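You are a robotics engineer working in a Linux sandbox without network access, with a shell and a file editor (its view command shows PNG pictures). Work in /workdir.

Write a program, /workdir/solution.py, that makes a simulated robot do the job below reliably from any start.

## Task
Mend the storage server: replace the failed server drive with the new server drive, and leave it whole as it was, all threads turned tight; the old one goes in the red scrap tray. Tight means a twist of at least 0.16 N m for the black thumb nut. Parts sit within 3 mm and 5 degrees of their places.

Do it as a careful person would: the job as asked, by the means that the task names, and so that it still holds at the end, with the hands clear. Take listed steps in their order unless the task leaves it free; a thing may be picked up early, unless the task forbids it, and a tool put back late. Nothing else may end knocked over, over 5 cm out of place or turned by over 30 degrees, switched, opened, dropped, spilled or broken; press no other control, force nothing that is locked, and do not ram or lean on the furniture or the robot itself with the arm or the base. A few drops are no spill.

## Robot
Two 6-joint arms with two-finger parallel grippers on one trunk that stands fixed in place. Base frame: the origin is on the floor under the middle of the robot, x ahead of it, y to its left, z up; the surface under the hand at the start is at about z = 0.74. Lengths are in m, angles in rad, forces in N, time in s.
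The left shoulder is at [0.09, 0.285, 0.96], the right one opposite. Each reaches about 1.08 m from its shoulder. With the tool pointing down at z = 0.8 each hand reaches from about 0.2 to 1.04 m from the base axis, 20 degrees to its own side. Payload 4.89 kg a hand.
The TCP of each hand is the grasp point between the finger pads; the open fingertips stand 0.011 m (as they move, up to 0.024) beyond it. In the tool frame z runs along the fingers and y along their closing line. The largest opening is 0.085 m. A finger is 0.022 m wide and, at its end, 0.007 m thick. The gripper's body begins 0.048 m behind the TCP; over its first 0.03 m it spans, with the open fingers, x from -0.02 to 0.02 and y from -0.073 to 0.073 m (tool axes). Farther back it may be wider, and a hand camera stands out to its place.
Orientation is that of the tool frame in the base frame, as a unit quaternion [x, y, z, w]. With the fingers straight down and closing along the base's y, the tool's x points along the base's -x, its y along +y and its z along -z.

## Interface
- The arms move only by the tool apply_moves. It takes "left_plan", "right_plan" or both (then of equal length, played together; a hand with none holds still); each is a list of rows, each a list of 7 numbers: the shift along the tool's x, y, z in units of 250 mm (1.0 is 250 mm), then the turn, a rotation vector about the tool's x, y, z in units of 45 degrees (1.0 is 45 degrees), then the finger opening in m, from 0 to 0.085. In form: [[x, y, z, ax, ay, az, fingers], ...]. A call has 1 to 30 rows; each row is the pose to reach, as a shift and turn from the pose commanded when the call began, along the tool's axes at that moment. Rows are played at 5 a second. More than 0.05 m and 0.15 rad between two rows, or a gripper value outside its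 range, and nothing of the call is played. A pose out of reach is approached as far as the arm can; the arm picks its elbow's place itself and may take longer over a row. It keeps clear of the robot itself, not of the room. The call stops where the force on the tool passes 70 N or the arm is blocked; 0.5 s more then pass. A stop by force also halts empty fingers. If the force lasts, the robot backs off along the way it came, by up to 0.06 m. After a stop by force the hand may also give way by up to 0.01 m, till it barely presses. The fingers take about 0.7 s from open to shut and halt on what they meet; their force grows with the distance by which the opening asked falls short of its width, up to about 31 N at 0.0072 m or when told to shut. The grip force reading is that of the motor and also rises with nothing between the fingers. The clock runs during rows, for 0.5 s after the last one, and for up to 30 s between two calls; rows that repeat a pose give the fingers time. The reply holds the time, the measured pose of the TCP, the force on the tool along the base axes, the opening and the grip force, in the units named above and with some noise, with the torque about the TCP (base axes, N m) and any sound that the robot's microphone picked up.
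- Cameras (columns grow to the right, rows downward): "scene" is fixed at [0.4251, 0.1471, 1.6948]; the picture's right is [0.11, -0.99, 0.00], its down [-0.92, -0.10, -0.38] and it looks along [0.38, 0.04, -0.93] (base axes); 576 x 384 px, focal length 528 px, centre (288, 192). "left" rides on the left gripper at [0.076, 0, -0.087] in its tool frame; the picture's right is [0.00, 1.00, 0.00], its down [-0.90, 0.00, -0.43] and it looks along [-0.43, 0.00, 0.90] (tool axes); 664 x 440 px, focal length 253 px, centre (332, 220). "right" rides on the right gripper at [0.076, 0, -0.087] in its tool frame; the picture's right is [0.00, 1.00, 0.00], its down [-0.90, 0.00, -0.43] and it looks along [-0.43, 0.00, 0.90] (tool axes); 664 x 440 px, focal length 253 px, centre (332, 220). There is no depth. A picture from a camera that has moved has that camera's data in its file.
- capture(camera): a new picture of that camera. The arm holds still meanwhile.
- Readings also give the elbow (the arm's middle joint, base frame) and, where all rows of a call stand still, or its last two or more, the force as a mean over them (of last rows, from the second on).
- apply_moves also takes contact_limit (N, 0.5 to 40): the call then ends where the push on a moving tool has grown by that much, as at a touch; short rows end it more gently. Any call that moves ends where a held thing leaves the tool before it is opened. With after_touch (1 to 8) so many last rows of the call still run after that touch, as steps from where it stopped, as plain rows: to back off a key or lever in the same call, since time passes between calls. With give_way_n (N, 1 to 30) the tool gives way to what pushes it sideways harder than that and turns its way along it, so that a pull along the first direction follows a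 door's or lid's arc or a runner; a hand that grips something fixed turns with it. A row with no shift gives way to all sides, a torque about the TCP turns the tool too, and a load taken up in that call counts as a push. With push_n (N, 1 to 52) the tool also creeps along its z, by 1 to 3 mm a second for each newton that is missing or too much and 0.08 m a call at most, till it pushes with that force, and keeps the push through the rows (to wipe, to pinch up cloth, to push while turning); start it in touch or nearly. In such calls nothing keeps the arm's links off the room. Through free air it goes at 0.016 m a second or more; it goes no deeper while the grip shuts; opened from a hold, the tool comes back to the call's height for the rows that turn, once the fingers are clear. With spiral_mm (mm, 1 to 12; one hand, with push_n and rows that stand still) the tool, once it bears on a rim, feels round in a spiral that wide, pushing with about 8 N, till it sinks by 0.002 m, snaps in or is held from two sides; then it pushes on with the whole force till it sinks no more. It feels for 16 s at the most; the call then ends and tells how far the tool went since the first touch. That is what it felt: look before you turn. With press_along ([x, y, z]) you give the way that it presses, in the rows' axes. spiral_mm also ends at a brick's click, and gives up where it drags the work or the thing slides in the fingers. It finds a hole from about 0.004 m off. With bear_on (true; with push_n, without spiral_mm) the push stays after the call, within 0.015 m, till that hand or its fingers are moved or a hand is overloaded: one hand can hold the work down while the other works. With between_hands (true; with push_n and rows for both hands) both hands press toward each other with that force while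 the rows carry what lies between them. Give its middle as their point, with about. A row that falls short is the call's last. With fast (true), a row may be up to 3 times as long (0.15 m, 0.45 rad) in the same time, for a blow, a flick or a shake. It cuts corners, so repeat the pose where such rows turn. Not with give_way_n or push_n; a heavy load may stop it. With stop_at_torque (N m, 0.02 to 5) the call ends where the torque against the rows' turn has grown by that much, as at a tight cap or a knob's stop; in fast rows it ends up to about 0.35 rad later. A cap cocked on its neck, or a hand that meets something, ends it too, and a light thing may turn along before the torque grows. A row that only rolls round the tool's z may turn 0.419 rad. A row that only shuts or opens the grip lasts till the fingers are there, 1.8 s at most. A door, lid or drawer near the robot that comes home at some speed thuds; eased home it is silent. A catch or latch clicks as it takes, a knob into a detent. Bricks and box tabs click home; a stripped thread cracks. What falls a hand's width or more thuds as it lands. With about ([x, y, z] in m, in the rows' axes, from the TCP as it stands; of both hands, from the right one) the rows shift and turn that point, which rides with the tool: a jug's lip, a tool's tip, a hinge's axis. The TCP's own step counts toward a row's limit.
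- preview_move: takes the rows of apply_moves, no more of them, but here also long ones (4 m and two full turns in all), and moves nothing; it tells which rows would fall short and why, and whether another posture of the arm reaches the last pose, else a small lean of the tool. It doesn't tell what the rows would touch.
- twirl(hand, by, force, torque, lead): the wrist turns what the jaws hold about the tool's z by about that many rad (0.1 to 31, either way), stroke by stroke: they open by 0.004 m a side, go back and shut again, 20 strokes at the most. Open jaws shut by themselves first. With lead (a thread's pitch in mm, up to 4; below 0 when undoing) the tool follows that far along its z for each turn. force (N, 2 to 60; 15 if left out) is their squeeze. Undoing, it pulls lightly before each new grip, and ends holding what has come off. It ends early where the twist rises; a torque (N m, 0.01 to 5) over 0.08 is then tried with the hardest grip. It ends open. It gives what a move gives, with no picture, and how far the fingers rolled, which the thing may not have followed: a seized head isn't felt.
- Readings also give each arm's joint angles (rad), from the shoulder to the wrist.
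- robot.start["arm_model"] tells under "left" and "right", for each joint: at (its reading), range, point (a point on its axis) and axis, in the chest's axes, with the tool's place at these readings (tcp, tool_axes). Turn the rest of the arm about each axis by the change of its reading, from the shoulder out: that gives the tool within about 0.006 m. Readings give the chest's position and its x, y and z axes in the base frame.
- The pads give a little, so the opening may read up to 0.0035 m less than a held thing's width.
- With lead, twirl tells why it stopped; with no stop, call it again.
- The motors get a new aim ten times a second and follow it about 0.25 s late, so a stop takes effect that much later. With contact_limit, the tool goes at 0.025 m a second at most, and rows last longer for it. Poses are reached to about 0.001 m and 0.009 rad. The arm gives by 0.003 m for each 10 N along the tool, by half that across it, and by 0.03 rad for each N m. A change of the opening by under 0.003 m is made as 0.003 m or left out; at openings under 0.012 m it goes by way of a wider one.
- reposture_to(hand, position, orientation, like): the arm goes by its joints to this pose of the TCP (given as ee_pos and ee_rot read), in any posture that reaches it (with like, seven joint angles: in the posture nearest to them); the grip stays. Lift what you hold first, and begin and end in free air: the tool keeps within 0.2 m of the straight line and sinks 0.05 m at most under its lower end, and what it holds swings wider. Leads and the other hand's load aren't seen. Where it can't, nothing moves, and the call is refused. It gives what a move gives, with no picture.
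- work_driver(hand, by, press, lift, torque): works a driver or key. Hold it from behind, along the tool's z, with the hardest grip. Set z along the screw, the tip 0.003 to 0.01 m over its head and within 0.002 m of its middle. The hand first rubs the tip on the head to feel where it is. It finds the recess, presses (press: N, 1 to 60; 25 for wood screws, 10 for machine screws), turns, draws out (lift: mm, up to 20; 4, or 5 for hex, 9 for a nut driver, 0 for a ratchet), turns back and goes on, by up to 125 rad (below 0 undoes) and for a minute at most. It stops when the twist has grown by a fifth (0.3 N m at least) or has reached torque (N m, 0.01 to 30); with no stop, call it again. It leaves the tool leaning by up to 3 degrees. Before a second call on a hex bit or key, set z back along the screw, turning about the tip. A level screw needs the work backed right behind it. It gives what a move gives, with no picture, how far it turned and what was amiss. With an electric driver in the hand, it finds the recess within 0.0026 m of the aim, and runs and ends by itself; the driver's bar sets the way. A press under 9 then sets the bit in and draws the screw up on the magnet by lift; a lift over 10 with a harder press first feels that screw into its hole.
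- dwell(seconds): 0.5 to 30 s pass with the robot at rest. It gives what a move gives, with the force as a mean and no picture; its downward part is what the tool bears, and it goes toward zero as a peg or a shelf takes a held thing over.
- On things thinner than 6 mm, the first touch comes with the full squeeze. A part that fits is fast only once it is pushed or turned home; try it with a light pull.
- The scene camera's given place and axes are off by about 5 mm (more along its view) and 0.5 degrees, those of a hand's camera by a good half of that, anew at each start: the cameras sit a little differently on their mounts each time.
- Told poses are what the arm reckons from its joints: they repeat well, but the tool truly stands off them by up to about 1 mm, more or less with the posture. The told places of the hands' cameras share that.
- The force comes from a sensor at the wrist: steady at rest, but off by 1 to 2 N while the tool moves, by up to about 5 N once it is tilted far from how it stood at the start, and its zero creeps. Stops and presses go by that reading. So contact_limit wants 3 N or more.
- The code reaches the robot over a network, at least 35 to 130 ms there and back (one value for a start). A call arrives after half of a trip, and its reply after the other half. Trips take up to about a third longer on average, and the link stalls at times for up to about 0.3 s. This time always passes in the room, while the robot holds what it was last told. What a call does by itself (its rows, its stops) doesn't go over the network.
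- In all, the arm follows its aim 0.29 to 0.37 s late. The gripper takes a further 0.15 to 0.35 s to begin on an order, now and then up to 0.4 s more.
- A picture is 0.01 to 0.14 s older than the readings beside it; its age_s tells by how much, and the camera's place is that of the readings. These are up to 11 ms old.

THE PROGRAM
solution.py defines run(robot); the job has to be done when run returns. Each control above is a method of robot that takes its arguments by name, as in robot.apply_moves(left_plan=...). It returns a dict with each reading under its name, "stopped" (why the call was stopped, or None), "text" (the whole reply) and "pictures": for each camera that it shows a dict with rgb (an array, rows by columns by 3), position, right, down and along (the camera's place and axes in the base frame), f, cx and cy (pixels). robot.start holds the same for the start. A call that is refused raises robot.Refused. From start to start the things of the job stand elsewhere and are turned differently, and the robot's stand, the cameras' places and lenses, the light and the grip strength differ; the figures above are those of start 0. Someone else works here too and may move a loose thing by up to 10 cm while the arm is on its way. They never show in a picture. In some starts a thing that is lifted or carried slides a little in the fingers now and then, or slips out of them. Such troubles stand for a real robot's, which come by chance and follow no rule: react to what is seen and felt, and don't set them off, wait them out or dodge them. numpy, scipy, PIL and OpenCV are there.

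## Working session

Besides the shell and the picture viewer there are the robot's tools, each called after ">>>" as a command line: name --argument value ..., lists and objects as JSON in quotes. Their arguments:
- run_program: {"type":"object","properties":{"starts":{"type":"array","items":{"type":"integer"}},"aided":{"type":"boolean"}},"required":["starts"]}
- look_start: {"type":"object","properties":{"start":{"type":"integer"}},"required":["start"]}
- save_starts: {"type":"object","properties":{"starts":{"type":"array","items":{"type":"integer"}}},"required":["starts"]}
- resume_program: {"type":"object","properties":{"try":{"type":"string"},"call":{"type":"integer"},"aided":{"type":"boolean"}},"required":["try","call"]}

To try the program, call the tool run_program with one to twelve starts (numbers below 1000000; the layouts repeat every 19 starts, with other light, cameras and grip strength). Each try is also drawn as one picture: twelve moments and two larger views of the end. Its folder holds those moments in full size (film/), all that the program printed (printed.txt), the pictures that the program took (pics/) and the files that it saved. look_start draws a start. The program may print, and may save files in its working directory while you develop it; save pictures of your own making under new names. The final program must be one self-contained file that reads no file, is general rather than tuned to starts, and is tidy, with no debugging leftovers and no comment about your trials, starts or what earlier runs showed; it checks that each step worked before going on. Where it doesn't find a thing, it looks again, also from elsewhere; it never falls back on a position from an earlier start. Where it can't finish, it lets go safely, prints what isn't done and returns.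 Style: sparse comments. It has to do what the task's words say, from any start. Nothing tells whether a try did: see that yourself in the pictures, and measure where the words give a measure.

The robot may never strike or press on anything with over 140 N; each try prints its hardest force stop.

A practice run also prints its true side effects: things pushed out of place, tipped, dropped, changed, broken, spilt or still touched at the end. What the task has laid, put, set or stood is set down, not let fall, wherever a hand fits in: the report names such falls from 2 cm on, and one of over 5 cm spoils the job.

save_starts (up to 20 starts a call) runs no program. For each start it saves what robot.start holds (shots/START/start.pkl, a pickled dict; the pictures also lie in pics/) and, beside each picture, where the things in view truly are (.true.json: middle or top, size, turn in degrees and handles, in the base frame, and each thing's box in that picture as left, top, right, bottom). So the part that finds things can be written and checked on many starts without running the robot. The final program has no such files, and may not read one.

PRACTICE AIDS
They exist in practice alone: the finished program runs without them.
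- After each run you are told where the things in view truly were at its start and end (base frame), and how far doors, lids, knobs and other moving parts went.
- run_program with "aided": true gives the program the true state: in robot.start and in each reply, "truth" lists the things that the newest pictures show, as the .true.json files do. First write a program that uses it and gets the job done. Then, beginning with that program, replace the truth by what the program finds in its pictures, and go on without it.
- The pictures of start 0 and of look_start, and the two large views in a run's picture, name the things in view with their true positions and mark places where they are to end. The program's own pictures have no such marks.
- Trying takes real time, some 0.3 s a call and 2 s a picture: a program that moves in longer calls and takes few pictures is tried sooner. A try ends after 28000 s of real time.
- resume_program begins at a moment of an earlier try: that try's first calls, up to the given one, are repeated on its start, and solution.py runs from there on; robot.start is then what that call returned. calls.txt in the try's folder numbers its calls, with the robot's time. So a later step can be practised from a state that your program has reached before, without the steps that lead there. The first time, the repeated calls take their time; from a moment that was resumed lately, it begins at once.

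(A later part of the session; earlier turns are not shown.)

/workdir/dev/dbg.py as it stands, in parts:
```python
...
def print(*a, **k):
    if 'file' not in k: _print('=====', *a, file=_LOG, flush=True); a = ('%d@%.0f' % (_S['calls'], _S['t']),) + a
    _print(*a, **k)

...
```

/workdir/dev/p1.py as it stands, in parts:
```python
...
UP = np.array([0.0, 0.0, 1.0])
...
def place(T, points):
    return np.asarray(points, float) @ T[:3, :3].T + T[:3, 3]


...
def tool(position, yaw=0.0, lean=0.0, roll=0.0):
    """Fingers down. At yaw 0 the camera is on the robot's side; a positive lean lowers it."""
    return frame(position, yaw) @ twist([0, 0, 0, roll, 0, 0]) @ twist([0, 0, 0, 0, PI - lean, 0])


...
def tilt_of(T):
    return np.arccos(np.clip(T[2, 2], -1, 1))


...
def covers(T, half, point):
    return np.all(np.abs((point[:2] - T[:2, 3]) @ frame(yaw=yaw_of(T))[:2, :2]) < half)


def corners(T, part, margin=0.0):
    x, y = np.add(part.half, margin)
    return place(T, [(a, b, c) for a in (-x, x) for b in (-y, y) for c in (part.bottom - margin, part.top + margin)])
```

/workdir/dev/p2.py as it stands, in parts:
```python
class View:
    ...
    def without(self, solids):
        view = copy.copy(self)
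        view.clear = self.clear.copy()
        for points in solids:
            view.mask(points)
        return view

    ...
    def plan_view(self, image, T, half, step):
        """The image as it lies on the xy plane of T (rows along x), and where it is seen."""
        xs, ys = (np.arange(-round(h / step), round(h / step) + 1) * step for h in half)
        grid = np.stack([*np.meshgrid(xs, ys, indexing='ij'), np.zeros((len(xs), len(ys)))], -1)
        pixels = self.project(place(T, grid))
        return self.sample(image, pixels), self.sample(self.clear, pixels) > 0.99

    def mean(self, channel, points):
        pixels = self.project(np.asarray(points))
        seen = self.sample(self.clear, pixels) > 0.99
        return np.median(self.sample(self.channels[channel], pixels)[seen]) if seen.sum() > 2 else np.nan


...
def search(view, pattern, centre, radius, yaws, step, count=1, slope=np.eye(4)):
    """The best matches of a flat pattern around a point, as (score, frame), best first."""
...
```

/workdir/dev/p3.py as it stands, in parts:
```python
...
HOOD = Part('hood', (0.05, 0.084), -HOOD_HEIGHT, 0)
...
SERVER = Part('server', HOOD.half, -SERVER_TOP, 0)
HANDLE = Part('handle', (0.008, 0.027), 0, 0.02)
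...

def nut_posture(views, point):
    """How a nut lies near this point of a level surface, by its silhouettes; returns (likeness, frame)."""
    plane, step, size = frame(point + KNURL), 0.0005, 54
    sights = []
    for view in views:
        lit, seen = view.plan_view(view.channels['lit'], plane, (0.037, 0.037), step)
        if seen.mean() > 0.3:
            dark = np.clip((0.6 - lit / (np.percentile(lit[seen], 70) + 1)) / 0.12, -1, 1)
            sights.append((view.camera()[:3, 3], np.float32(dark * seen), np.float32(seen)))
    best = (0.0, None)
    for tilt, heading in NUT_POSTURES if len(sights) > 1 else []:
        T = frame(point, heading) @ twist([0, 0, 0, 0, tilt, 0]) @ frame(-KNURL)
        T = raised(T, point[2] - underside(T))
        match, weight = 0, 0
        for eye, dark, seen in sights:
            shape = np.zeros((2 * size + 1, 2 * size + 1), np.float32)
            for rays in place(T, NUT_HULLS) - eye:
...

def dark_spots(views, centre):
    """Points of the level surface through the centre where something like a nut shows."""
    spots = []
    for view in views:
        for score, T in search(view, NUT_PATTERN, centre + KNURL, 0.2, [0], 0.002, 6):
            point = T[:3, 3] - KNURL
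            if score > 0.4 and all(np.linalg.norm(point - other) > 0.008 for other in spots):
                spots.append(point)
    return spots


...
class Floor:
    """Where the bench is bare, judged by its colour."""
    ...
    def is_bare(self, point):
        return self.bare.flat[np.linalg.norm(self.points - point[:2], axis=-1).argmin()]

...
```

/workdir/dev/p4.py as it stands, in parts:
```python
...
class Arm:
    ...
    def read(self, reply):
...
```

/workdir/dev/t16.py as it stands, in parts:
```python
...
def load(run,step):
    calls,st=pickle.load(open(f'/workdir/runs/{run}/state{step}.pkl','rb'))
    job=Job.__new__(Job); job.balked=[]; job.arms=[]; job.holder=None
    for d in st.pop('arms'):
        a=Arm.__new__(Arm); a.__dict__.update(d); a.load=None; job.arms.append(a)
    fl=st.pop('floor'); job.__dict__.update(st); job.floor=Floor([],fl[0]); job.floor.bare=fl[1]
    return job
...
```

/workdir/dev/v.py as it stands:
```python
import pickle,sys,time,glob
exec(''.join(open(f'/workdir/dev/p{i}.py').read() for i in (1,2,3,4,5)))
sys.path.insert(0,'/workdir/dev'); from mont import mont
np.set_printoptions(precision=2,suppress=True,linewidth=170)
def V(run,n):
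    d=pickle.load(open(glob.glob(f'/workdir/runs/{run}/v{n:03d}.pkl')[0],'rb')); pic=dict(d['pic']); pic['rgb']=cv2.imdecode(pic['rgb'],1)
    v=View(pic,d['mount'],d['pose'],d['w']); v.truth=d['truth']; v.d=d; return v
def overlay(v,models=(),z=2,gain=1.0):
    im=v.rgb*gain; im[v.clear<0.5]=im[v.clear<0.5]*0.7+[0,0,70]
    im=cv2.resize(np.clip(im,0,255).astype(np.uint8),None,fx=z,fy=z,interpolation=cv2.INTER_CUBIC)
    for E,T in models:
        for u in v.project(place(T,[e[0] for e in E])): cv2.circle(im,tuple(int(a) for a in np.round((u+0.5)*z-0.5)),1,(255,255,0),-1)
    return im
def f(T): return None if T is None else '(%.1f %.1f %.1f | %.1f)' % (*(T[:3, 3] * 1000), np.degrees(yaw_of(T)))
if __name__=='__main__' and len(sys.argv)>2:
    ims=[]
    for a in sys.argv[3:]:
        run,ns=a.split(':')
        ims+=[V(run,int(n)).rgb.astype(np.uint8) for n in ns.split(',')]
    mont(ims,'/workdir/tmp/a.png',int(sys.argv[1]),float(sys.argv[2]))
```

View /workdir/tmp/a.png

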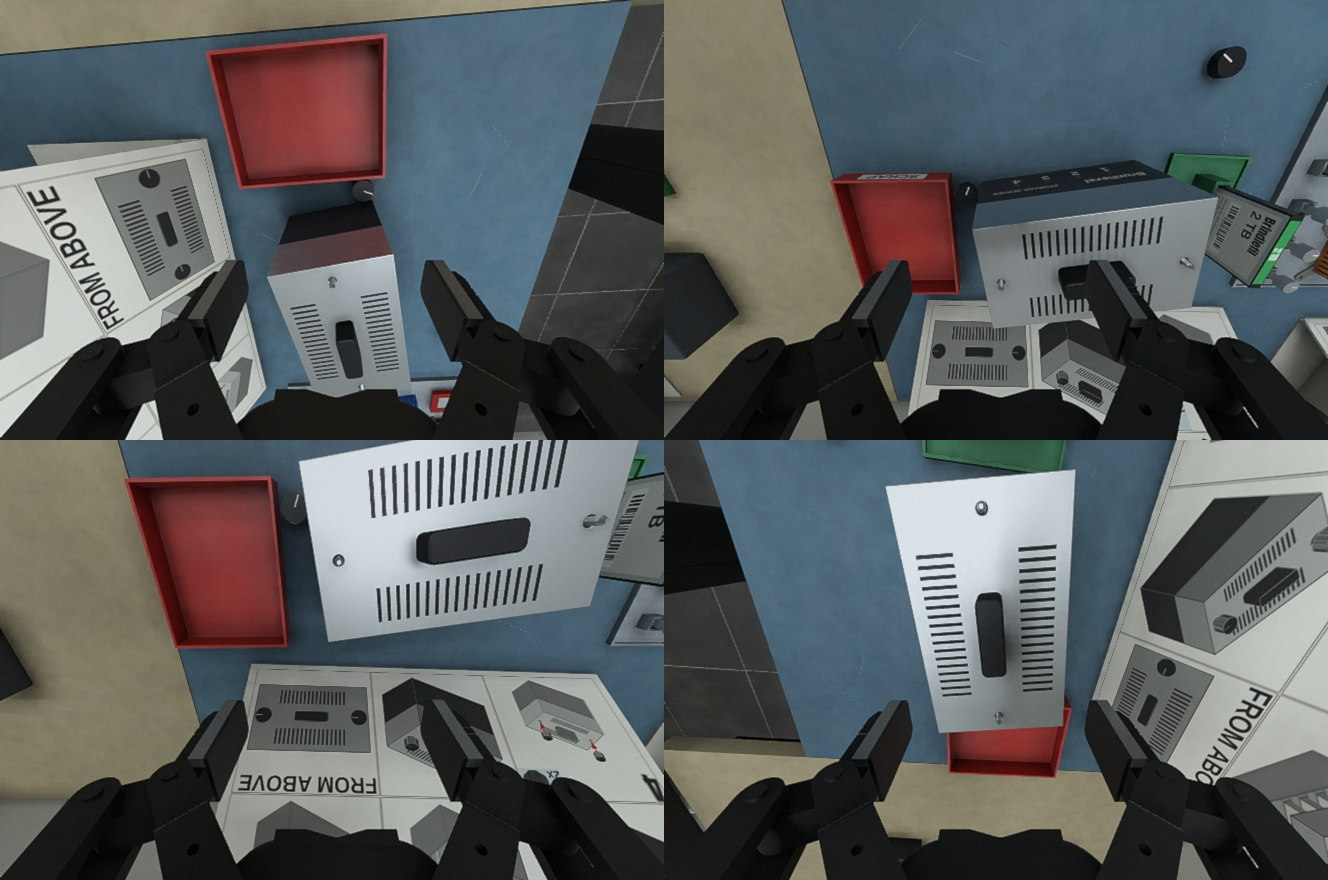

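```bash
cd /workdir; dev/L 037_start57 120 175 200 | grep -v "move<rise\|move<travel" | awk '!/posture/ || ($0 ~ / 0\.[4-9][0-9] /)' | head -70; grep -c posture runs/*/log.txt | grep -v ":0"; cat dev/t16.py
```

```text
 122 609 l jaws<release<back_off (806.8 49.0 929.8 | 122.8) F [-0.3 0.1 0.6] w 14.9 g 0
 124 611 LOOK v029 nut(807 49 867|113)
 126 615 LOOK v030 
 128 617 LOOK v031 
 130 620 LOOK v032 
 130 620 posture [807.1 47.1 859. ] 0.71 (806.6 49.1 859.0 | -0.0) tilt 0
 130 620 ROOMIEST left (806.6 49.1 889.0 | -0.0) roll 0 w 21 room 9.7 ease 0.074
 132 639 l move<lower<pinch (806.8 48.4 918.8 | -0.2) F [-0.3 0. 0.6] w 40.1 g 0
 133 644 l move<pinch<recover_nut (806.8 48.3 889.4 | 0.2) F [-0.2 0.3 0.8] w 40.1 g 0
 134 646 l jaws<grasp<pinch (805.8 48.9 889.4 | 0.2) F [-0.4 0.3 1.2] w 23.5 g 35 HELD b nut [-0. 0. 22.] tilt 0
 137 656 l move<lower<set_down (546.7 96.0 843.1 | 0.2) F [-0.6 0.3 0.9] w 23.5 g 34 HELD b nut [-1. -0. 22.] tilt 1
 138 659 l move<lower<set_down (546.3 95.7 789.5 | -0.3) F [-0.1 0.1 0.1] w 23.5 g 34 HELD b nut [-1. 0. 23.] tilt 1
 139 662 l move<touch<set_down (547.0 95.6 771.6 | -0.3) F [-0.6 0.5 1.2] w 23.5 g 35 HELD b nut [-1. 0. 23.] tilt 0 touch
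 140 664 l jaws<set_down<put_nut (547.1 95.5 771.7 | -0.3) F [-0.5 0.6 0.7] w 39.6 g 0
 141 666 l move<put_nut<recover_nut (546.7 95.8 811.5 | -0.3) F [-0.9 0.3 0.1] w 39.6 g 0
 144 672 LOOK v033 nut(548 96 749|112)
 146 675 LOOK v034 
 148 677 LOOK v035 
 150 681 LOOK v036 
 150 681 posture [547.3 91.9 741. ] 0.74 (547.8 95.4 741.0 | -0.0) tilt 0
 152 694 LOOK v037 
 152 694 see_nut (709.8 294.9 741.0 | -0.0) 
 153 700 l move<lower<approach (710.0 295.3 843.3 | -0.1) F [-0.7 0.6 0.9] w 40.3 g 0
 154 702 l move<lower<approach (710.1 294.5 803.4 | -0.1) F [-0.5 0.3 0.6] w 40.3 g 0
 155 704 l move<approach<pick_nut (710.1 294.6 803.5 | -0.1) F [-0.4 0.3 0.7] w 40.3 g 0
 156 704 LOOK v038 nut(651 328 749|-15)
 156 704 see_nut None 
 159 710 LOOK v039 
 161 713 LOOK v040 
 163 715 LOOK v041 
 165 719 LOOK v042 
 165 719 posture [651.8 324.9 741. ] 0.65 (651.8 326.9 741.0 | -0.0) tilt 0
 165 719 posture [593.8 408.9 741. ] 0.43 (597.3 410.4 752.7 | 180.0) tilt 90
 165 719 posture [737.8 494.9 741. ] 0.54 (727.3 491.4 752.7 | -0.0) tilt 90
 168 733 LOOK v043 
 170 737 LOOK v044 
 172 738 LOOK v045 
 174 742 LOOK v046 
 174 742 posture [651.8 324.9 741. ] 0.74 (651.3 327.4 741.0 | -0.0) tilt 0
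 174 742 posture [705.8 494.9 741. ] 0.65 (716.3 493.4 752.7 | 180.0) tilt 90
 174 742 ROOMIEST left (651.3 327.4 771.0 | -0.0) roll 0 w 21 room 74.6 ease 0.331
runs/020_start23/log.txt:38
runs/020_start33/log.txt:242
runs/020_start34/log.txt:250
runs/020_start35/log.txt:64
runs/020_start36/log.txt:67
runs/020_start37/log.txt:356
runs/021_start52/log.txt:60
runs/022_start62/log.txt:66
runs/022_start64/log.txt:61
runs/022_start68/log.txt:419
runs/024_start14/log.txt:62
runs/025_start10/log.txt:76
runs/025_start15/log.txt:67
runs/025_start16/log.txt:158
runs/033_start81/log.txt:107
runs/033_start92/log.txt:27
runs/034_start81/log.txt:113
runs/036_start73/log.txt:40
runs/036_start77/log.txt:113
runs/037_start57/log.txt:182
runs/037_start58/log.txt:525
runs/037_start59/log.txt:534
runs/037_start60/log.txt:536
runs/037_start61/log.txt:550
runs/037_start62/log.txt:598
runs/037_start63/log.txt:592
runs/037_start64/log.txt:145
runs/037_start65/log.txt:135
runs/037_start81/log.txt:198
exec(open('/workdir/dev/v.py').read().split("if __name__")[0])
def load(run,step):
    calls,st=pickle.load(open(f'/workdir/runs/{run}/state{step}.pkl','rb'))
    job=Job.__new__(Job); job.balked=[]; job.arms=[]; job.holder=None
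    for d in st.pop('arms'):
        a=Arm.__new__(Arm); a.__dict__.update(d); a.load=None; job.arms.append(a)
    fl=st.pop('floor'); job.__dict__.update(st); job.floor=Floor([],fl[0]); job.floor.bare=fl[1]
    return job
if __name__=='__main__':
  job=load('025_start16',5)
  for p in ((0.6961,0.0511),(0.750,0.0495),(0.6885,-0.04)):
    nut=frame((*p,0.757))@twist([0,0,0,PI,0,0]); job.balked=[]
    for k in range(3):
        t=time.time(); b=[b for b in job.boxes() if not covers(*b[:2], nut[:3, 3])]
        arm,pose=job.best_pinch(pinches(nut),AJAR,b)
        print(arm.hand,f(pose),np.degrees(lean_of(pose)),clearance(pose,AJAR,b),place(np.linalg.inv(pose)@nut,KNURL)*1000,time.time()-t); job.balked.append(pose)
```

```bash
cd /workdir; cat > dev/t26.py <<'EOF'
exec(open('/workdir/dev/t16.py').read().split("if __name__")[0])
import re,os
cv2.setNumThreads(1)
def groups():
    out=[]
    for path in sorted(glob.glob('/workdir/runs/0[23]*/log.txt')):
        run=path.split('/')[-2]; looks=[]; step=0; cur=None
        for l in open(path):
            m=re.search(r'===== step (\d+)',l)
            if m: step=int(m[1])
            m=re.search(r'LOOK v(\d+)',l)
            if m: looks.append(int(m[1])); cur=None
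            m=re.search(r'posture \[(.*?)\] (\S+) ',l)
            if m:
                if cur is None: cur=dict(run=run,step=step,views=looks[-4:],cands=[]); out.append(cur)
                cur['cands'].append((np.array([float(x) for x in m[1].split()])/1000,float(m[2])))
    return out
if __name__=='__main__':
    data=[]
    for g in groups():
        try:
            ds=[pickle.load(open(f"/workdir/runs/{g['run']}/v{n:03d}.pkl",'rb')) for n in g['views']]
            st=pickle.load(open(f"/workdir/runs/{g['run']}/state{g['step']}.pkl",'rb'))[1]
        except Exception as e: print(g['run'],'skip',e); continue
        nuts=[]
        for d in ds:
            for t in d['truth']:
                if 'black' in t['name'] and 'centre' in t and all(np.linalg.norm(t['centre']-n[0])>0.005 for n in nuts): nuts.append((np.array(t['centre']),t.get('tilt',0)))
        if not any(d['truth'] for d in ds): continue
        g['server']=st['server']; g['nuts']=nuts; g['known']=list(st['nuts'].values()); g['floor']=st['floor']
        data.append(g)
    pickle.dump(data,open('/workdir/tmp/nutset.pkl','wb')); print(len(data), sum(len(g['cands']) for g in data))
    from collections import Counter; print(Counter(g['run'] for g in data))
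EOF
python3 dev/t26.py
```

```text
Traceback (most recent call last):
  File "/workdir/dev/t26.py", line 1, in <module>
    exec(open('/workdir/dev/t16.py').read().split("if __name__")[0])
    ~~~~^^^^^^^^^^^^^^^^^^^^^^^^^^^^^^^^^^^^^^^^^^^^^^^^^^^^^^^^^^^^
  File "<string>", line 1
    exec(open('/workdir/dev/v.py').read().split("
                                                ^
SyntaxError: unterminated string literal (detected at line 1)
```

```bash
cd /workdir; sed -i "1s#.*#exec(open('/workdir/dev/v.py').read().split('if __na'+'me__')[0])#" dev/t26.py; python3 dev/t26.py
```

```text
267 5241
Counter({'037_start62': 27, '037_start61': 26, '037_start58': 25, '037_start60': 23, '022_start68': 22, '020_start37': 15, '020_start34': 14, '020_start33': 13, '037_start81': 11, '037_start57': 10, '025_start16': 8, '037_start64': 8, '037_start65': 7, '033_start81': 6, '036_start77': 6, '037_start63': 6, '020_start35': 5, '025_start15': 5, '034_start81': 5, '020_start36': 4, '021_start52': 3, '022_start62': 3, '022_start64': 3, '020_start23': 2, '024_start14': 2, '025_start10': 2, '033_start92': 2, '036_start73': 2, '037_start59': 2})
```

```bash
cd /workdir; cat > dev/t27.py <<'EOF'
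exec(open('/workdir/dev/v.py').read().split('if __na'+'me__')[0])
import inspect
cv2.setNumThreads(1)
src=open('/workdir/dev/p3.py').read(); src=src[src.index('def nut_posture'):src.index('def dark_spots')]
a=src.index("        lit, seen = view.plan_view"); b=src.index("            sights.append")
src=src[:a]+"        rgb, seen = view.plan_view(view.rgb, plane, (0.037, 0.037), step)\n        if seen.mean() > 0.3:\n            dark = DARK(rgb, seen)\n"+src[b:]
if sys.argv[1]!='cur': exec(src)
def old(rgb,seen):
    lit=2*rgb.max(-1)-rgb.min(-1)
    return np.clip((0.6 - lit / (np.percentile(lit[seen], 70) + 1)) / 0.12, -1, 1)
def tint(rgb,seen):
    lit=2*rgb.max(-1)-rgb.min(-1); ch=np.ptp(rgb,axis=-1)
    share=lit / (np.percentile(lit[seen], 70) + 1)
    if np.median(ch[seen])>15: share=np.minimum(share,0.15+ch/np.median(ch[seen]))
    return np.clip((0.6-share)/0.12,-1,1)
def chroma(rgb,seen):
    lit=2*rgb.max(-1)-rgb.min(-1); ch=np.ptp(rgb,axis=-1)
    if np.median(ch[seen]/(lit[seen]+1))>0.17: return np.clip((0.45-ch/np.percentile(ch[seen],60))/0.12,-1,1)
    return old(rgb,seen)
def mix(rgb,seen):
    lit=2*rgb.max(-1)-rgb.min(-1); ch=np.ptp(rgb,axis=-1)
    share=lit / (np.percentile(lit[seen], 70) + 1)
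    if np.median(ch[seen]/(lit[seen]+1))>0.17: share=0.3*share+0.7*ch/np.percentile(ch[seen],70)+0.1
    return np.clip((0.6-share)/0.12,-1,1)
DARK=globals().get(sys.argv[1])
data=pickle.load(open('/workdir/tmp/nutset.pkl','rb'))
res=[]; seenkey=set()
for g in data:
    key=(g['run'],tuple(np.round(V(g['run'],g['views'][1]).tool[:2,3],2)),tuple(np.round(np.sum([n[0] for n in g['nuts']] or [[0]],0),2)))
    if key in seenkey: continue
    seenkey.add(key)
    views=[V(g['run'],n) for n in g['views']]; S=g['server']
    fl=Floor([],g['floor'][0]); fl.bare=g['floor'][1]
    vh=[v.without([corners(S,HANDLE,0.002)]) for v in views]; vb=[v.without([corners(S,SERVER,0.002)]) for v in vh]
    for p,l0 in g['cands']:
        d=min([np.linalg.norm(p[:2]-n[0][:2]) for n in g['nuts']],default=1)
        if l0<0.3 and d>0.018: continue
        l,T=nut_posture(vh if p[2]>0.8 else vb,p)
        if T is None: continue
        c=place(T,UP*0.009); n=min(g['nuts'],key=lambda n:np.linalg.norm(n[0]-c),default=(np.zeros(3),0))
        plain=bool(fl.is_bare(p) or covers(S,np.add(HOOD.half,0.06),p))
        res.append(dict(run=g['run'],v=g['views'][0],p=p,l=l,err=np.linalg.norm(n[0]-c),nut=tuple(np.round(n[0],3)),tilt=n[1],tilt_seen=np.degrees(tilt_of(T)),plain=plain,dist=np.linalg.norm(p[:2]-views[1].tool[:2,3]-(0.05,0))))
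pickle.dump(res,open(f'/workdir/tmp/res_{sys.argv[1]}.pkl','wb')); print(sys.argv[1],len(res))
EOF
cat > dev/t28.py <<'EOF'
import pickle,sys,numpy as np
np.set_printoptions(precision=2,suppress=True,linewidth=170)
for name in sys.argv[1:]:
    res=pickle.load(open(f'/workdir/tmp/res_{name}.pkl','rb')); pos={}
    for r in res:
        if r['err']<0.018 and r['dist']<0.1:
            k=(r['run'],r['v'],r['nut'])
            if k not in pos or r['l']>pos[k]['l']: pos[k]=r
    P=list(pos.values())
    for hood in (0,1):
        Q=[r for r in P if (r['p'][2]>0.8)==hood]; l=np.array([r['l'] for r in Q])
        print(name,'hood' if hood else 'bench',len(Q),'likeness pct',np.percentile(l,[0,5,10,25,50]),'<.55:',(l<0.55).sum(),'bad pose among >.55:',sum(r['l']>0.55 and (r['err']>0.004 or abs(r['tilt']-r['tilt_seen'])>25) for r in Q), 'err med %.1f'%(1000*np.median([r['err'] for r in Q])))
    for plain in (1,0):
        N=sorted([r for r in res if r['err']>=0.018 and r['plain']==plain],key=lambda r:-r['l'])
        print('   neg plain',plain,np.array([r['l'] for r in N[:10]]),[(r['run'],r['v'],np.round(r['p'],2).tolist()) for r in N[:2]])
    print('   worst',[(r['run'][:3]+r['run'][9:],r['v'],round(float(r['l']),2),round(1000*r['err']),int(r['tilt']),round(r['tilt_seen'])) for r in sorted(P,key=lambda r:r['l'])[:14]])
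    print('   bad',[(r['run'][:3]+r['run'][9:],r['v'],round(float(r['l']),2),round(1000*r['err']),int(r['tilt']),round(r['tilt_seen'])) for r in P if r['l']>0.55 and (r['err']>0.004 or abs(r['tilt']-r['tilt_seen'])>25)])
EOF
export OMP_NUM_THREADS=1; time ( (python3 dev/t27.py old; python3 dev/t27.py tint) & (python3 dev/t27.py chroma; python3 dev/t27.py mix); wait ); python3 dev/t28.py old tint chroma mix
```

```text
old 858
chroma 814
Still running in the background as job /tmp/bash_jobs.1000/64221f5bd0a3 (pid 5351).
```

```bash
cat /tmp/bash_jobs.1000/64221f5bd0a3/stdout; tail -5 /tmp/bash_jobs.1000/64221f5bd0a3/stderr
```

```text
old 858
chroma 814
mix 850
tint 858
old bench 119 likeness pct [0.43 0.57 0.61 0.72 0.78] <.55: 6 bad pose among >.55: 8 err med 1.0
old hood 8 likeness pct [0.58 0.6  0.62 0.64 0.65] <.55: 0 bad pose among >.55: 3 err med 1.1
   neg plain 1 [0.51 0.5  0.49 0.49 0.49 0.48 0.48 0.47 0.47 0.46] [('037_start65', 18, [0.6, -0.11, 0.74]), ('037_start58', 33, [0.8, -0.05, 0.74])]
   neg plain 0 [0.66 0.66 0.65 0.65 0.64 0.64 0.63 0.63 0.63 0.63] [('036_start77', 38, [0.79, 0.41, 0.74]), ('037_start65', 26, [0.81, 0.35, 0.74])]
   worst [('03760', 29, 0.43, 12, 0, 90), ('03758', 37, 0.44, 2, 0, 0), ('02037', 53, 0.47, 3, 42, 41), ('03760', 85, 0.49, 2, 0, 41), ('03760', 45, 0.49, 2, 0, 41), ('03761', 25, 0.54, 1, 0, 0), ('03761', 16, 0.57, 0, 0, 0), ('03760', 20, 0.57, 5, 38, 41), ('03758', 25, 0.58, 1, 180, 180), ('03381', 30, 0.58, 6, 90, 41), ('03481', 1, 0.59, 3, 90, 180), ('03760', 16, 0.6, 6, 38, 41), ('03781', 65, 0.61, 1, 0, 0), ('03758', 20, 0.62, 1, 0, 0)]
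   bad [('02035', 27, 0.79, 5, 150, 180), ('02035', 31, 0.79, 4, 150, 41), ('02515', 18, 0.8, 4, 64, 180), ('03381', 30, 0.58, 6, 90, 41), ('03481', 1, 0.59, 3, 90, 180), ('03758', 16, 0.64, 5, 0, 0), ('03760', 16, 0.6, 6, 38, 41), ('03760', 20, 0.57, 5, 38, 41), ('03762', 18, 0.68, 4, 90, 41), ('03763', 33, 0.64, 5, 0, 41), ('03764', 33, 0.65, 6, 0, 0)]
tint bench 119 likeness pct [0.48 0.6  0.63 0.8  0.85] <.55: 5 bad pose among >.55: 8 err med 1.0
tint hood 8 likeness pct [0.57 0.59 0.61 0.64 0.65] <.55: 0 bad pose among >.55: 3 err med 1.3
   neg plain 1 [0.51 0.5  0.49 0.48 0.48 0.48 0.48 0.47 0.47 0.46] [('037_start65', 18, [0.6, -0.11, 0.74]), ('037_start58', 33, [0.8, -0.05, 0.74])]
   neg plain 0 [0.66 0.65 0.65 0.65 0.64 0.64 0.64 0.64 0.63 0.63] [('036_start77', 38, [0.79, 0.41, 0.74]), ('025_start15', 30, [0.75, 0.32, 0.74])]
   worst [('02037', 53, 0.48, 3, 42, 41), ('03760', 29, 0.49, 3, 0, 90), ('03758', 37, 0.53, 2, 0, 41), ('03760', 85, 0.53, 2, 0, 41), ('03760', 45, 0.54, 2, 0, 41), ('03758', 25, 0.57, 1, 180, 180), ('03381', 30, 0.59, 6, 90, 41), ('03760', 20, 0.6, 5, 38, 41), ('03761', 16, 0.62, 0, 0, 0), ('03481', 1, 0.62, 3, 90, 180), ('03757', 16, 0.62, 4, 90, 90), ('02035', 31, 0.62, 5, 150, 180), ('03758', 29, 0.63, 1, 180, 180), ('03761', 25, 0.63, 1, 0, 0)]
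   bad [('02035', 27, 0.69, 5, 150, 180), ('02035', 31, 0.62, 5, 150, 180), ('02515', 18, 0.82, 4, 64, 180), ('03381', 30, 0.59, 6, 90, 41), ('03481', 1, 0.62, 3, 90, 180), ('03758', 16, 0.64, 5, 0, 0), ('03760', 16, 0.63, 6, 38, 41), ('03760', 20, 0.6, 5, 38, 41), ('03762', 18, 0.68, 4, 90, 41), ('03763', 33, 0.64, 5, 0, 41), ('03764', 33, 0.65, 6, 0, 0)]
chroma bench 119 likeness pct [0.44 0.63 0.71 0.82 0.86] <.55: 2 bad pose among >.55: 11 err med 1.0
chroma hood 8 likeness pct [0.54 0.57 0.6  0.63 0.65] <.55: 1 bad pose among >.55: 3 err med 1.3
   neg plain 1 [0.51 0.5  0.5  0.5  0.48 0.47 0.46 0.46 0.46 0.46] [('037_start65', 18, [0.6, -0.11, 0.74]), ('037_start58', 33, [0.8, -0.05, 0.74])]
   neg plain 0 [0.66 0.66 0.65 0.65 0.65 0.64 0.64 0.64 0.63 0.63] [('036_start77', 38, [0.79, 0.41, 0.74]), ('037_start65', 26, [0.81, 0.35, 0.74])]
   worst [('03758', 37, 0.44, 2, 0, 0), ('02037', 53, 0.53, 1, 42, 41), ('03758', 25, 0.54, 1, 180, 180), ('03760', 85, 0.57, 1, 0, 41), ('03760', 45, 0.59, 1, 0, 41), ('03481', 1, 0.6, 1, 90, 90), ('03758', 29, 0.62, 1, 180, 180), ('02035', 27, 0.62, 5, 150, 180), ('03760', 29, 0.63, 4, 0, 41), ('02035', 31, 0.63, 5, 150, 180), ('03763', 33, 0.64, 5, 0, 41), ('03758', 16, 0.64, 5, 0, 0), ('03764', 33, 0.65, 6, 0, 0), ('03760', 20, 0.7, 5, 38, 41)]
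   bad [('02035', 27, 0.62, 5, 150, 180), ('02035', 31, 0.63, 5, 150, 180), ('02515', 18, 0.81, 4, 64, 180), ('02515', 22, 0.77, 2, 64, 90), ('03381', 30, 0.7, 4, 90, 90), ('03758', 16, 0.64, 5, 0, 0), ('03760', 16, 0.71, 7, 38, 41), ('03760', 20, 0.7, 5, 38, 41), ('03760', 29, 0.63, 4, 0, 41), ('03760', 45, 0.59, 1, 0, 41), ('03760', 85, 0.57, 1, 0, 41), ('03763', 33, 0.64, 5, 0, 41), ('03764', 33, 0.65, 6, 0, 0), ('03781', 39, 0.84, 2, 180, 90)]
mix bench 119 likeness pct [0.44 0.62 0.69 0.81 0.87] <.55: 5 bad pose among >.55: 7 err med 1.0
mix hood 8 likeness pct [0.55 0.57 0.6  0.64 0.65] <.55: 1 bad pose among >.55: 3 err med 1.3
   neg plain 1 [0.51 0.51 0.5  0.5  0.48 0.48 0.47 0.47 0.47 0.47] [('037_start65', 18, [0.6, -0.11, 0.74]), ('037_start58', 33, [0.8, -0.05, 0.74])]
   neg plain 0 [0.66 0.66 0.66 0.65 0.65 0.65 0.64 0.64 0.63 0.63] [('036_start77', 38, [0.79, 0.41, 0.74]), ('037_start65', 26, [0.81, 0.35, 0.74])]
   worst [('03758', 37, 0.44, 2, 0, 0), ('03760', 29, 0.49, 6, 0, 41), ('02037', 53, 0.51, 2, 42, 41), ('03760', 85, 0.53, 2, 0, 41), ('03760', 45, 0.53, 2, 0, 41), ('03758', 25, 0.55, 1, 180, 180), ('03481', 1, 0.6, 3, 90, 180), ('03758', 29, 0.63, 1, 180, 180), ('02035', 27, 0.63, 5, 150, 180), ('02035', 31, 0.63, 5, 150, 180), ('03763', 33, 0.64, 5, 0, 41), ('03758', 16, 0.64, 5, 0, 0), ('03764', 33, 0.65, 6, 0, 0), ('03760', 20, 0.67, 5, 38, 41)]
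   bad [('02035', 27, 0.63, 5, 150, 180), ('02035', 31, 0.63, 5, 150, 180), ('02515', 18, 0.83, 4, 64, 180), ('03381', 30, 0.7, 4, 90, 90), ('03481', 1, 0.6, 3, 90, 180), ('03758', 16, 0.64, 5, 0, 0), ('03760', 16, 0.67, 6, 38, 41), ('03760', 20, 0.67, 5, 38, 41), ('03763', 33, 0.64, 5, 0, 41), ('03764', 33, 0.65, 6, 0, 0)]

real	15m10.920s
user	30m4.433s
sys	0m1.675s
```

```bash
cd /workdir; python3 - <<'EOF'
s=open('dev/t27.py').read()
s=s.replace("DARK=globals()","""def hue_of(rgb):
    r,g,b=cv2.split(rgb); green,red=g-(r+b)/2,r-(g+b)/2
    return np.maximum(-green-red,0.3*np.maximum(green,red))
def blue(rgb,seen):
    h=hue_of(rgb); level=np.percentile(h[seen],70)
    if level>14: return np.clip((0.45-h/level)/0.12,-1,1)
    return old(rgb,seen)
def blue2(rgb,seen):
    h=hue_of(rgb); level=np.percentile(h[seen],70)
    lit=2*rgb.max(-1)-rgb.min(-1); share=lit / (np.percentile(lit[seen], 70) + 1)
    if level>14: share=0.3*share+0.7*h/level+0.1
    return np.clip((0.6-share)/0.12,-1,1)
DARK=globals()""")
s=s.replace("if l0<0.3 and d>0.018: continue","if l0<0.44 and d>0.018: continue")
open('dev/t27.py','w').write(s)
EOF
export OMP_NUM_THREADS=1; time ( python3 dev/t27.py blue & python3 dev/t27.py blue2; wait ); python3 dev/t28.py blue blue2
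```

```text
blue 297
blue2 299
blue bench 119 likeness pct [0.47 0.62 0.71 0.83 0.86] <.55: 3 bad pose among >.55: 10 err med 1.0
blue hood 8 likeness pct [0.53 0.56 0.59 0.62 0.65] <.55: 1 bad pose among >.55: 3 err med 1.3
   neg plain 1 [0.51 0.48 0.42 0.42 0.39 0.35 0.23 0.23 0.2  0.18] [('037_start65', 18, [0.6, -0.11, 0.74]), ('037_start58', 33, [0.8, -0.05, 0.74])]
   neg plain 0 [0.66 0.65 0.65 0.64 0.64 0.63 0.63 0.63 0.63 0.63] [('036_start77', 38, [0.79, 0.41, 0.74]), ('025_start15', 30, [0.75, 0.32, 0.74])]
   worst [('03760', 20, 0.47, 7, 38, 41), ('03760', 16, 0.51, 7, 38, 41), ('02037', 53, 0.52, 2, 42, 41), ('03758', 25, 0.53, 1, 180, 180), ('02035', 27, 0.57, 3, 150, 90), ('02035', 31, 0.58, 3, 150, 41), ('03381', 30, 0.59, 6, 90, 41), ('03763', 33, 0.62, 5, 0, 41), ('03758', 29, 0.62, 1, 180, 180), ('03481', 1, 0.63, 1, 90, 90), ('03760', 85, 0.64, 4, 0, 41), ('03758', 16, 0.64, 5, 0, 0), ('03760', 45, 0.65, 3, 0, 41), ('03764', 33, 0.65, 6, 0, 0)]
   bad [('02035', 27, 0.57, 3, 150, 90), ('02035', 31, 0.58, 3, 150, 41), ('02515', 18, 0.82, 4, 64, 180), ('02515', 22, 0.77, 2, 64, 90), ('03381', 30, 0.59, 6, 90, 41), ('03758', 16, 0.64, 5, 0, 0), ('03758', 37, 0.86, 2, 0, 41), ('03760', 29, 0.7, 3, 0, 41), ('03760', 45, 0.65, 3, 0, 41), ('03760', 85, 0.64, 4, 0, 41), ('03761', 16, 0.71, 3, 0, 41), ('03763', 33, 0.62, 5, 0, 41), ('03764', 33, 0.65, 6, 0, 0)]
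blue2 bench 119 likeness pct [0.51 0.59 0.71 0.84 0.87] <.55: 2 bad pose among >.55: 9 err med 1.0
blue2 hood 8 likeness pct [0.54 0.57 0.6  0.62 0.65] <.55: 1 bad pose among >.55: 3 err med 1.3
   neg plain 1 [0.51 0.49 0.45 0.45 0.44 0.43 0.32 0.3  0.28 0.27] [('037_start65', 18, [0.6, -0.11, 0.74]), ('037_start58', 33, [0.8, -0.05, 0.74])]
   neg plain 0 [0.66 0.65 0.65 0.64 0.64 0.63 0.63 0.63 0.63 0.63] [('036_start77', 38, [0.79, 0.41, 0.74]), ('025_start15', 30, [0.75, 0.32, 0.74])]
   worst [('02037', 53, 0.51, 2, 42, 41), ('03760', 20, 0.52, 6, 38, 41), ('03758', 25, 0.54, 1, 180, 180), ('03760', 16, 0.57, 6, 38, 41), ('02035', 27, 0.58, 5, 150, 180), ('03760', 85, 0.58, 3, 0, 41), ('02035', 31, 0.58, 3, 150, 41), ('03381', 30, 0.59, 6, 90, 41), ('03760', 45, 0.6, 3, 0, 41), ('03763', 33, 0.62, 5, 0, 41), ('03758', 29, 0.63, 1, 180, 180), ('03481', 1, 0.63, 3, 90, 180), ('03760', 29, 0.63, 3, 0, 41), ('03758', 16, 0.64, 5, 0, 0)]
   bad [('02035', 27, 0.58, 5, 150, 180), ('02035', 31, 0.58, 3, 150, 41), ('02515', 18, 0.83, 4, 64, 180), ('03381', 30, 0.59, 6, 90, 41), ('03481', 1, 0.63, 3, 90, 180), ('03758', 16, 0.64, 5, 0, 0), ('03760', 16, 0.57, 6, 38, 41), ('03760', 29, 0.63, 3, 0, 41), ('03760', 45, 0.6, 3, 0, 41), ('03760', 85, 0.58, 3, 0, 41), ('03763', 33, 0.62, 5, 0, 41), ('03764', 33, 0.65, 6, 0, 0)]
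real	2m55.216s
user	5m46.253s
sys	0m0.640s
```

```bash
cd /workdir; dev/L 037_start62 53 135 200 | grep -v "move<rise\|move<travel" | awk '!/posture/ || ($0 ~ / 0\.[5-9][0-9] /)' | grep -v "LOOK v... $" | head -70;  echo; dev/L 037_start81 134 200 200 | grep -v "move<rise\|move<travel" | awk '!/posture/ || ($0 ~ / 0\.[5-9][0-9] /)' | grep -v "LOOK v... $" | head -50
```

```text
 56 274 l jaws<release<back_off (742.9 94.3 929.7 | 72.8) F [-0.2 0.1 0.8] w 14.8 g 0
 58 275 LOOK v018 nut(745 112 752|80 tilt 90)
 64 284 posture [745.2 112.2 738. ] 0.68 (753.8 112.7 741.9 | 180.0) tilt 41
 64 284 ROOMIEST left (733.3 112.7 764.6 | 180.0) ln -46 roll 0 w 21 room -1.4 ease 0.308
 66 303 l move<lower<pinch (711.8 112.6 844.0 | -179.9) ln -46 F [-1.9 -0.6 0.2] w 40.5 g 0
 67 307 l move<lower<pinch (711.6 112.7 786.0 | -179.9) ln -46 F [-2.1 -0.7 -0.1] w 40.5 g 0
 68 311 l move<pinch<recover_nut (724.9 112.5 771.9 | 180.0) ln -46 F [-2.8 -0.9 -1.3] w 40.5 g 0 touch
 69 312 l move<pinch<recover_nut (724.8 112.7 774.2 | 180.0) ln -46 F [-2.6 -0.5 -1. ] w 40.5 g 0
 70 314 l jaws<grasp<pinch (725.1 112.6 774.5 | 179.9) ln -46 F [-2.2 -1.1 -0.5] w 13.2 g 38 HELD b nut [-0. 3. 32.] tilt 90
 71 315 l jaws<grasp<pinch (724.1 114.7 773.5 | 179.3) ln -46 F [-6. 7.8 -1.7] w 39.2 g 0
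 75 327 LOOK v022 server(790 3 804|18) hood(790 3 844|18) nut(749 110 752|91 tilt 90) nut(811 -64 867|18)
 81 337 posture [749.2 110.2 738. ] 0.68 (757.1 112.0 741.9 | -170.0) tilt 41
 81 337 ROOMIEST left (749.1 114.1 768.9 | -80.0) ln 17 roll 0 w 21 room 0.7 ease 0.212
 83 353 l move<lower<pinch (747.8 122.3 843.9 | -80.2) ln 17 F [ 0. -0.2 0.6] w 40.5 g 0
 84 356 l move<lower<pinch (747.5 122.8 797.8 | -79.7) ln 17 F [0. 0.3 0.8] w 40.5 g 0
 85 361 l move<pinch<recover_nut (749.0 114.4 768.7 | -79.7) ln 17 F [-0.2 -0.3 0.5] w 40.5 g 0
 86 363 l jaws<grasp<pinch (749.0 114.5 768.5 | -79.7) ln 17 F [-0.2 -0.5 0.6] w 23.2 g 38 HELD b nut [ 1. 0. 17.] tilt 90
 89 374 l move<lower<set_down (698.4 133.7 842.5 | -28.5) F [-0.6 -0.6 -0.2] w 23.2 g 38 HELD b nut [ 1. -0. 18.] tilt 73
 90 377 l move<lower<set_down (698.4 134.2 787.0 | -28.5) F [-0.4 -0.4 0.2] w 23.2 g 38 HELD b nut [ 2. 0. 17.] tilt 73
 91 381 l move<touch<set_down (697.9 134.2 769.4 | -28.5) F [-0.2 0.3 1.4] w 23.2 g 38 HELD b nut [ 1. 0. 17.] tilt 73 touch
 92 382 l jaws<set_down<put_nut (697.9 134.2 769.4 | -28.5) F [-0.4 0. 0.8] w 40.5 g 0
 93 385 l move<put_nut<recover_nut (697.9 134.2 809.2 | -28.5) F [-1. 0.1 -0.1] w 40.5 g 0
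 96 391 LOOK v026 nut(695 141 752|151 tilt 90)
 102 401 posture [694.6 141.1 738. ] 0.86 (703.6 136.9 749.7 | 150.0) tilt 90
 102 401 ROOMIEST left (688.1 145.8 767.5 | -30.0) ln 32 roll 0 w 21 room 35.6 ease 0.359
 104 416 l move<lower<pinch (674.5 153.4 844.1 | -30.3) ln 32 F [-1. -0.4 0. ] w 40.0 g 0
 105 420 l move<lower<pinch (674.1 153.9 792.8 | -30.0) ln 31 F [-1.2 -0.4 -0.3] w 40.0 g 0
 106 424 l move<pinch<recover_nut (688.0 146.4 768.0 | -30.0) ln 31 F [-0.3 -0.5 -0.1] w 40.0 g 0
 107 426 l jaws<grasp<pinch (687.9 146.5 768.0 | -30.0) ln 31 F [-0.2 -0.2 -0.1] w 0.0 g 29 HELD b nut [ 4. -52. 16.] tilt 90
 108 428 l jaws<grasp<pinch (687.9 146.5 768.0 | -30.0) ln 31 F [-0.4 -0.2 -0.1] w 40.0 g 0
 111 436 LOOK v030 nut(666 99 752|159 tilt 90)
 117 445 posture [664.6 99.1 738. ] 0.81 (674.4 95.7 749.7 | 160.0) tilt 90
 126 470 posture [664.4 97.7 738. ] 0.83 (674.7 95.7 749.7 | 160.0) tilt 90
 126 470 ROOMIEST left (657.9 101.9 767.5 | -20.0) ln 32 roll 0 w 21 room 45.7 ease 0.365
 128 486 l move<lower<pinch (643.3 107.7 844.2 | -20.1) ln 31 F [-0.3 -0.5 -0.2] w 40.5 g 0
 129 490 l move<lower<pinch (643.1 106.5 792.7 | -20.1) ln 31 F [-0.8 -0.5 0.1] w 40.5 g 0
 130 495 l move<pinch<recover_nut (657.2 102.0 767.3 | -20.1) ln 31 F [-1.1 -0.6 -0.2] w 40.5 g 0
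 131 496 l jaws<grasp<pinch (657.1 102.0 767.1 | -20.1) ln 31 F [-1. -0.4 -0.1] w 23.2 g 38 HELD b nut [-0. 0. 18.] tilt 90
 134 508 l move<lower<set_down (634.5 137.6 843.6 | 57.6) ln -46 F [-0.3 0.4 1.5] w 23.2 g 38 HELD b nut [-0. -0. 18.] tilt 13
 135 512 l move<lower<set_down (634.5 138.1 780.4 | 57.6) ln -46 F [-0.6 0.5 1.9] w 23.2 g 38 HELD b nut [ 0. -0. 18.] tilt 13

 137 658 r jaws<release<back_off (770.5 -93.9 929.8 | 106.7) F [0.2 0.4 0.1] w 14.8 g 0
 139 659 LOOK v035 nut(834 -182 753|192 tilt 180)
 145 669 posture [ 834.3 -183.9 740.5] 0.88 (833.3 -181.9 758.5 | -180.0) tilt 180
 154 694 posture [ 835.3 -181.9 740.5] 0.90 (833.8 -181.9 758.5 | -180.0) tilt 180
 154 694 ROOMIEST left (827.4 -181.9 768.7 | -0.0) ln 32 roll 0 w 21 room 12.5 ease 0.037
 157 722 l move<lower<pinch (810.7 -182.7 842.7 | -0.1) ln 31 F [ 0.3 0. -1. ] w 39.7 g 0
 158 725 l move<lower<pinch (810.8 -182.5 795.2 | -0.1) ln 31 F [ 0.7 0.2 -0.2] w 39.7 g 0
 159 730 l move<pinch<recover_nut (826.6 -182.3 769.6 | 0.0) ln 32 F [-0.4 -0.3 1.5] w 39.7 g 0
 160 732 l jaws<grasp<pinch (826.9 -181.6 770.7 | -0.0) ln 32 F [0.4 1. 3.2] w 23.2 g 32 HELD b nut [ 2. 1. 20.] tilt 180
 162 736 l jaws<release<back_off (827.3 -181.8 928.9 | -0.0) ln 31 F [ 1.1 0.1 -1.5] w 14.8 g 0
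 166 746 LOOK v043 nut(812 -186 753|141 tilt 180) tray(842 -180 754|1)
 172 756 posture [ 812.1 -186.1 740.5] 0.91 (811.6 -186.6 758.5 | -180.0) tilt 180
 172 756 ROOMIEST left (805.3 -186.6 768.7 | -0.0) ln 32 roll 0 w 21 room 8.5 ease 0.050
 175 782 l move<lower<pinch (789.6 -185.9 841.2 | 0.0) ln 31 F [ 1.1 -0.3 -0.8] w 40.0 g 0
 176 785 l move<lower<pinch (789.6 -185.9 793.5 | 0.0) ln 31 F [ 1.1 -0.3 -0.5] w 40.0 g 0
 177 790 l move<pinch<recover_nut (805.6 -186.7 769.4 | -0.1) ln 31 F [0. 0.7 1.5] w 40.0 g 0
 178 792 l jaws<grasp<pinch (805.5 -186.9 770.6 | -0.0) ln 32 F [0.7 0. 3.7] w 23.5 g 32 HELD b nut [ 4. 1. 18.] tilt 180
 181 804 l move<lower<set_down (618.8 -168.4 842.1 | 57.2) ln -46 F [-1.5 -0.8 0. ] w 23.2 g 32 HELD b nut [ 7. -0. 24.] tilt 103
 182 807 l move<lower<set_down (618.6 -168.4 782.5 | 57.2) ln -46 F [-1.4 -0.6 -0.2] w 23.2 g 32 HELD b nut [ 6. -0. 24.] tilt 103
 183 811 l move<touch<set_down (618.6 -168.5 765.6 | 57.3) ln -46 F [-1.4 -1. 0.9] w 23.2 g 32 HELD b nut [ 6. -0. 24.] tilt 103 touch
 184 812 l jaws<set_down<put_nut (618.5 -167.4 765.3 | 57.3) ln -46 F [-1.2 -0.7 -0.1] w 40.3 g 0
 185 815 l move<put_nut<recover_nut (618.1 -167.7 804.9 | 57.3) ln -46 F [-1.4 -0.7 -0.5] w 40.3 g 0
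 189 826 LOOK v047 nut(606 -183 752|237 tilt 90) tray(842 -183 754|1)
 195 835 posture [ 606.4 -184.2 740.5] 0.86 (610.2 -174.7 752.2 | -120.0) tilt 90
 195 835 ROOMIEST left (601.2 -190.2 769.9 | 60.0) ln 32 roll 0 w 21 room 128.8 ease 0.061
 198 860 l move<lower<pinch (594.3 -203.6 842.2 | 60.1) ln 32 F [0.6 0.7 0.7] w 40.3 g 0
 199 863 l move<lower<pinch (593.7 -203.8 795.5 | 60.1) ln 32 F [1. 0.6 0.5] w 40.3 g 0
 200 867 l move<pinch<recover_nut (601.5 -190.5 770.0 | 60.1) ln 32 F [0.6 0.1 0.8] w 40.3 g 0
```

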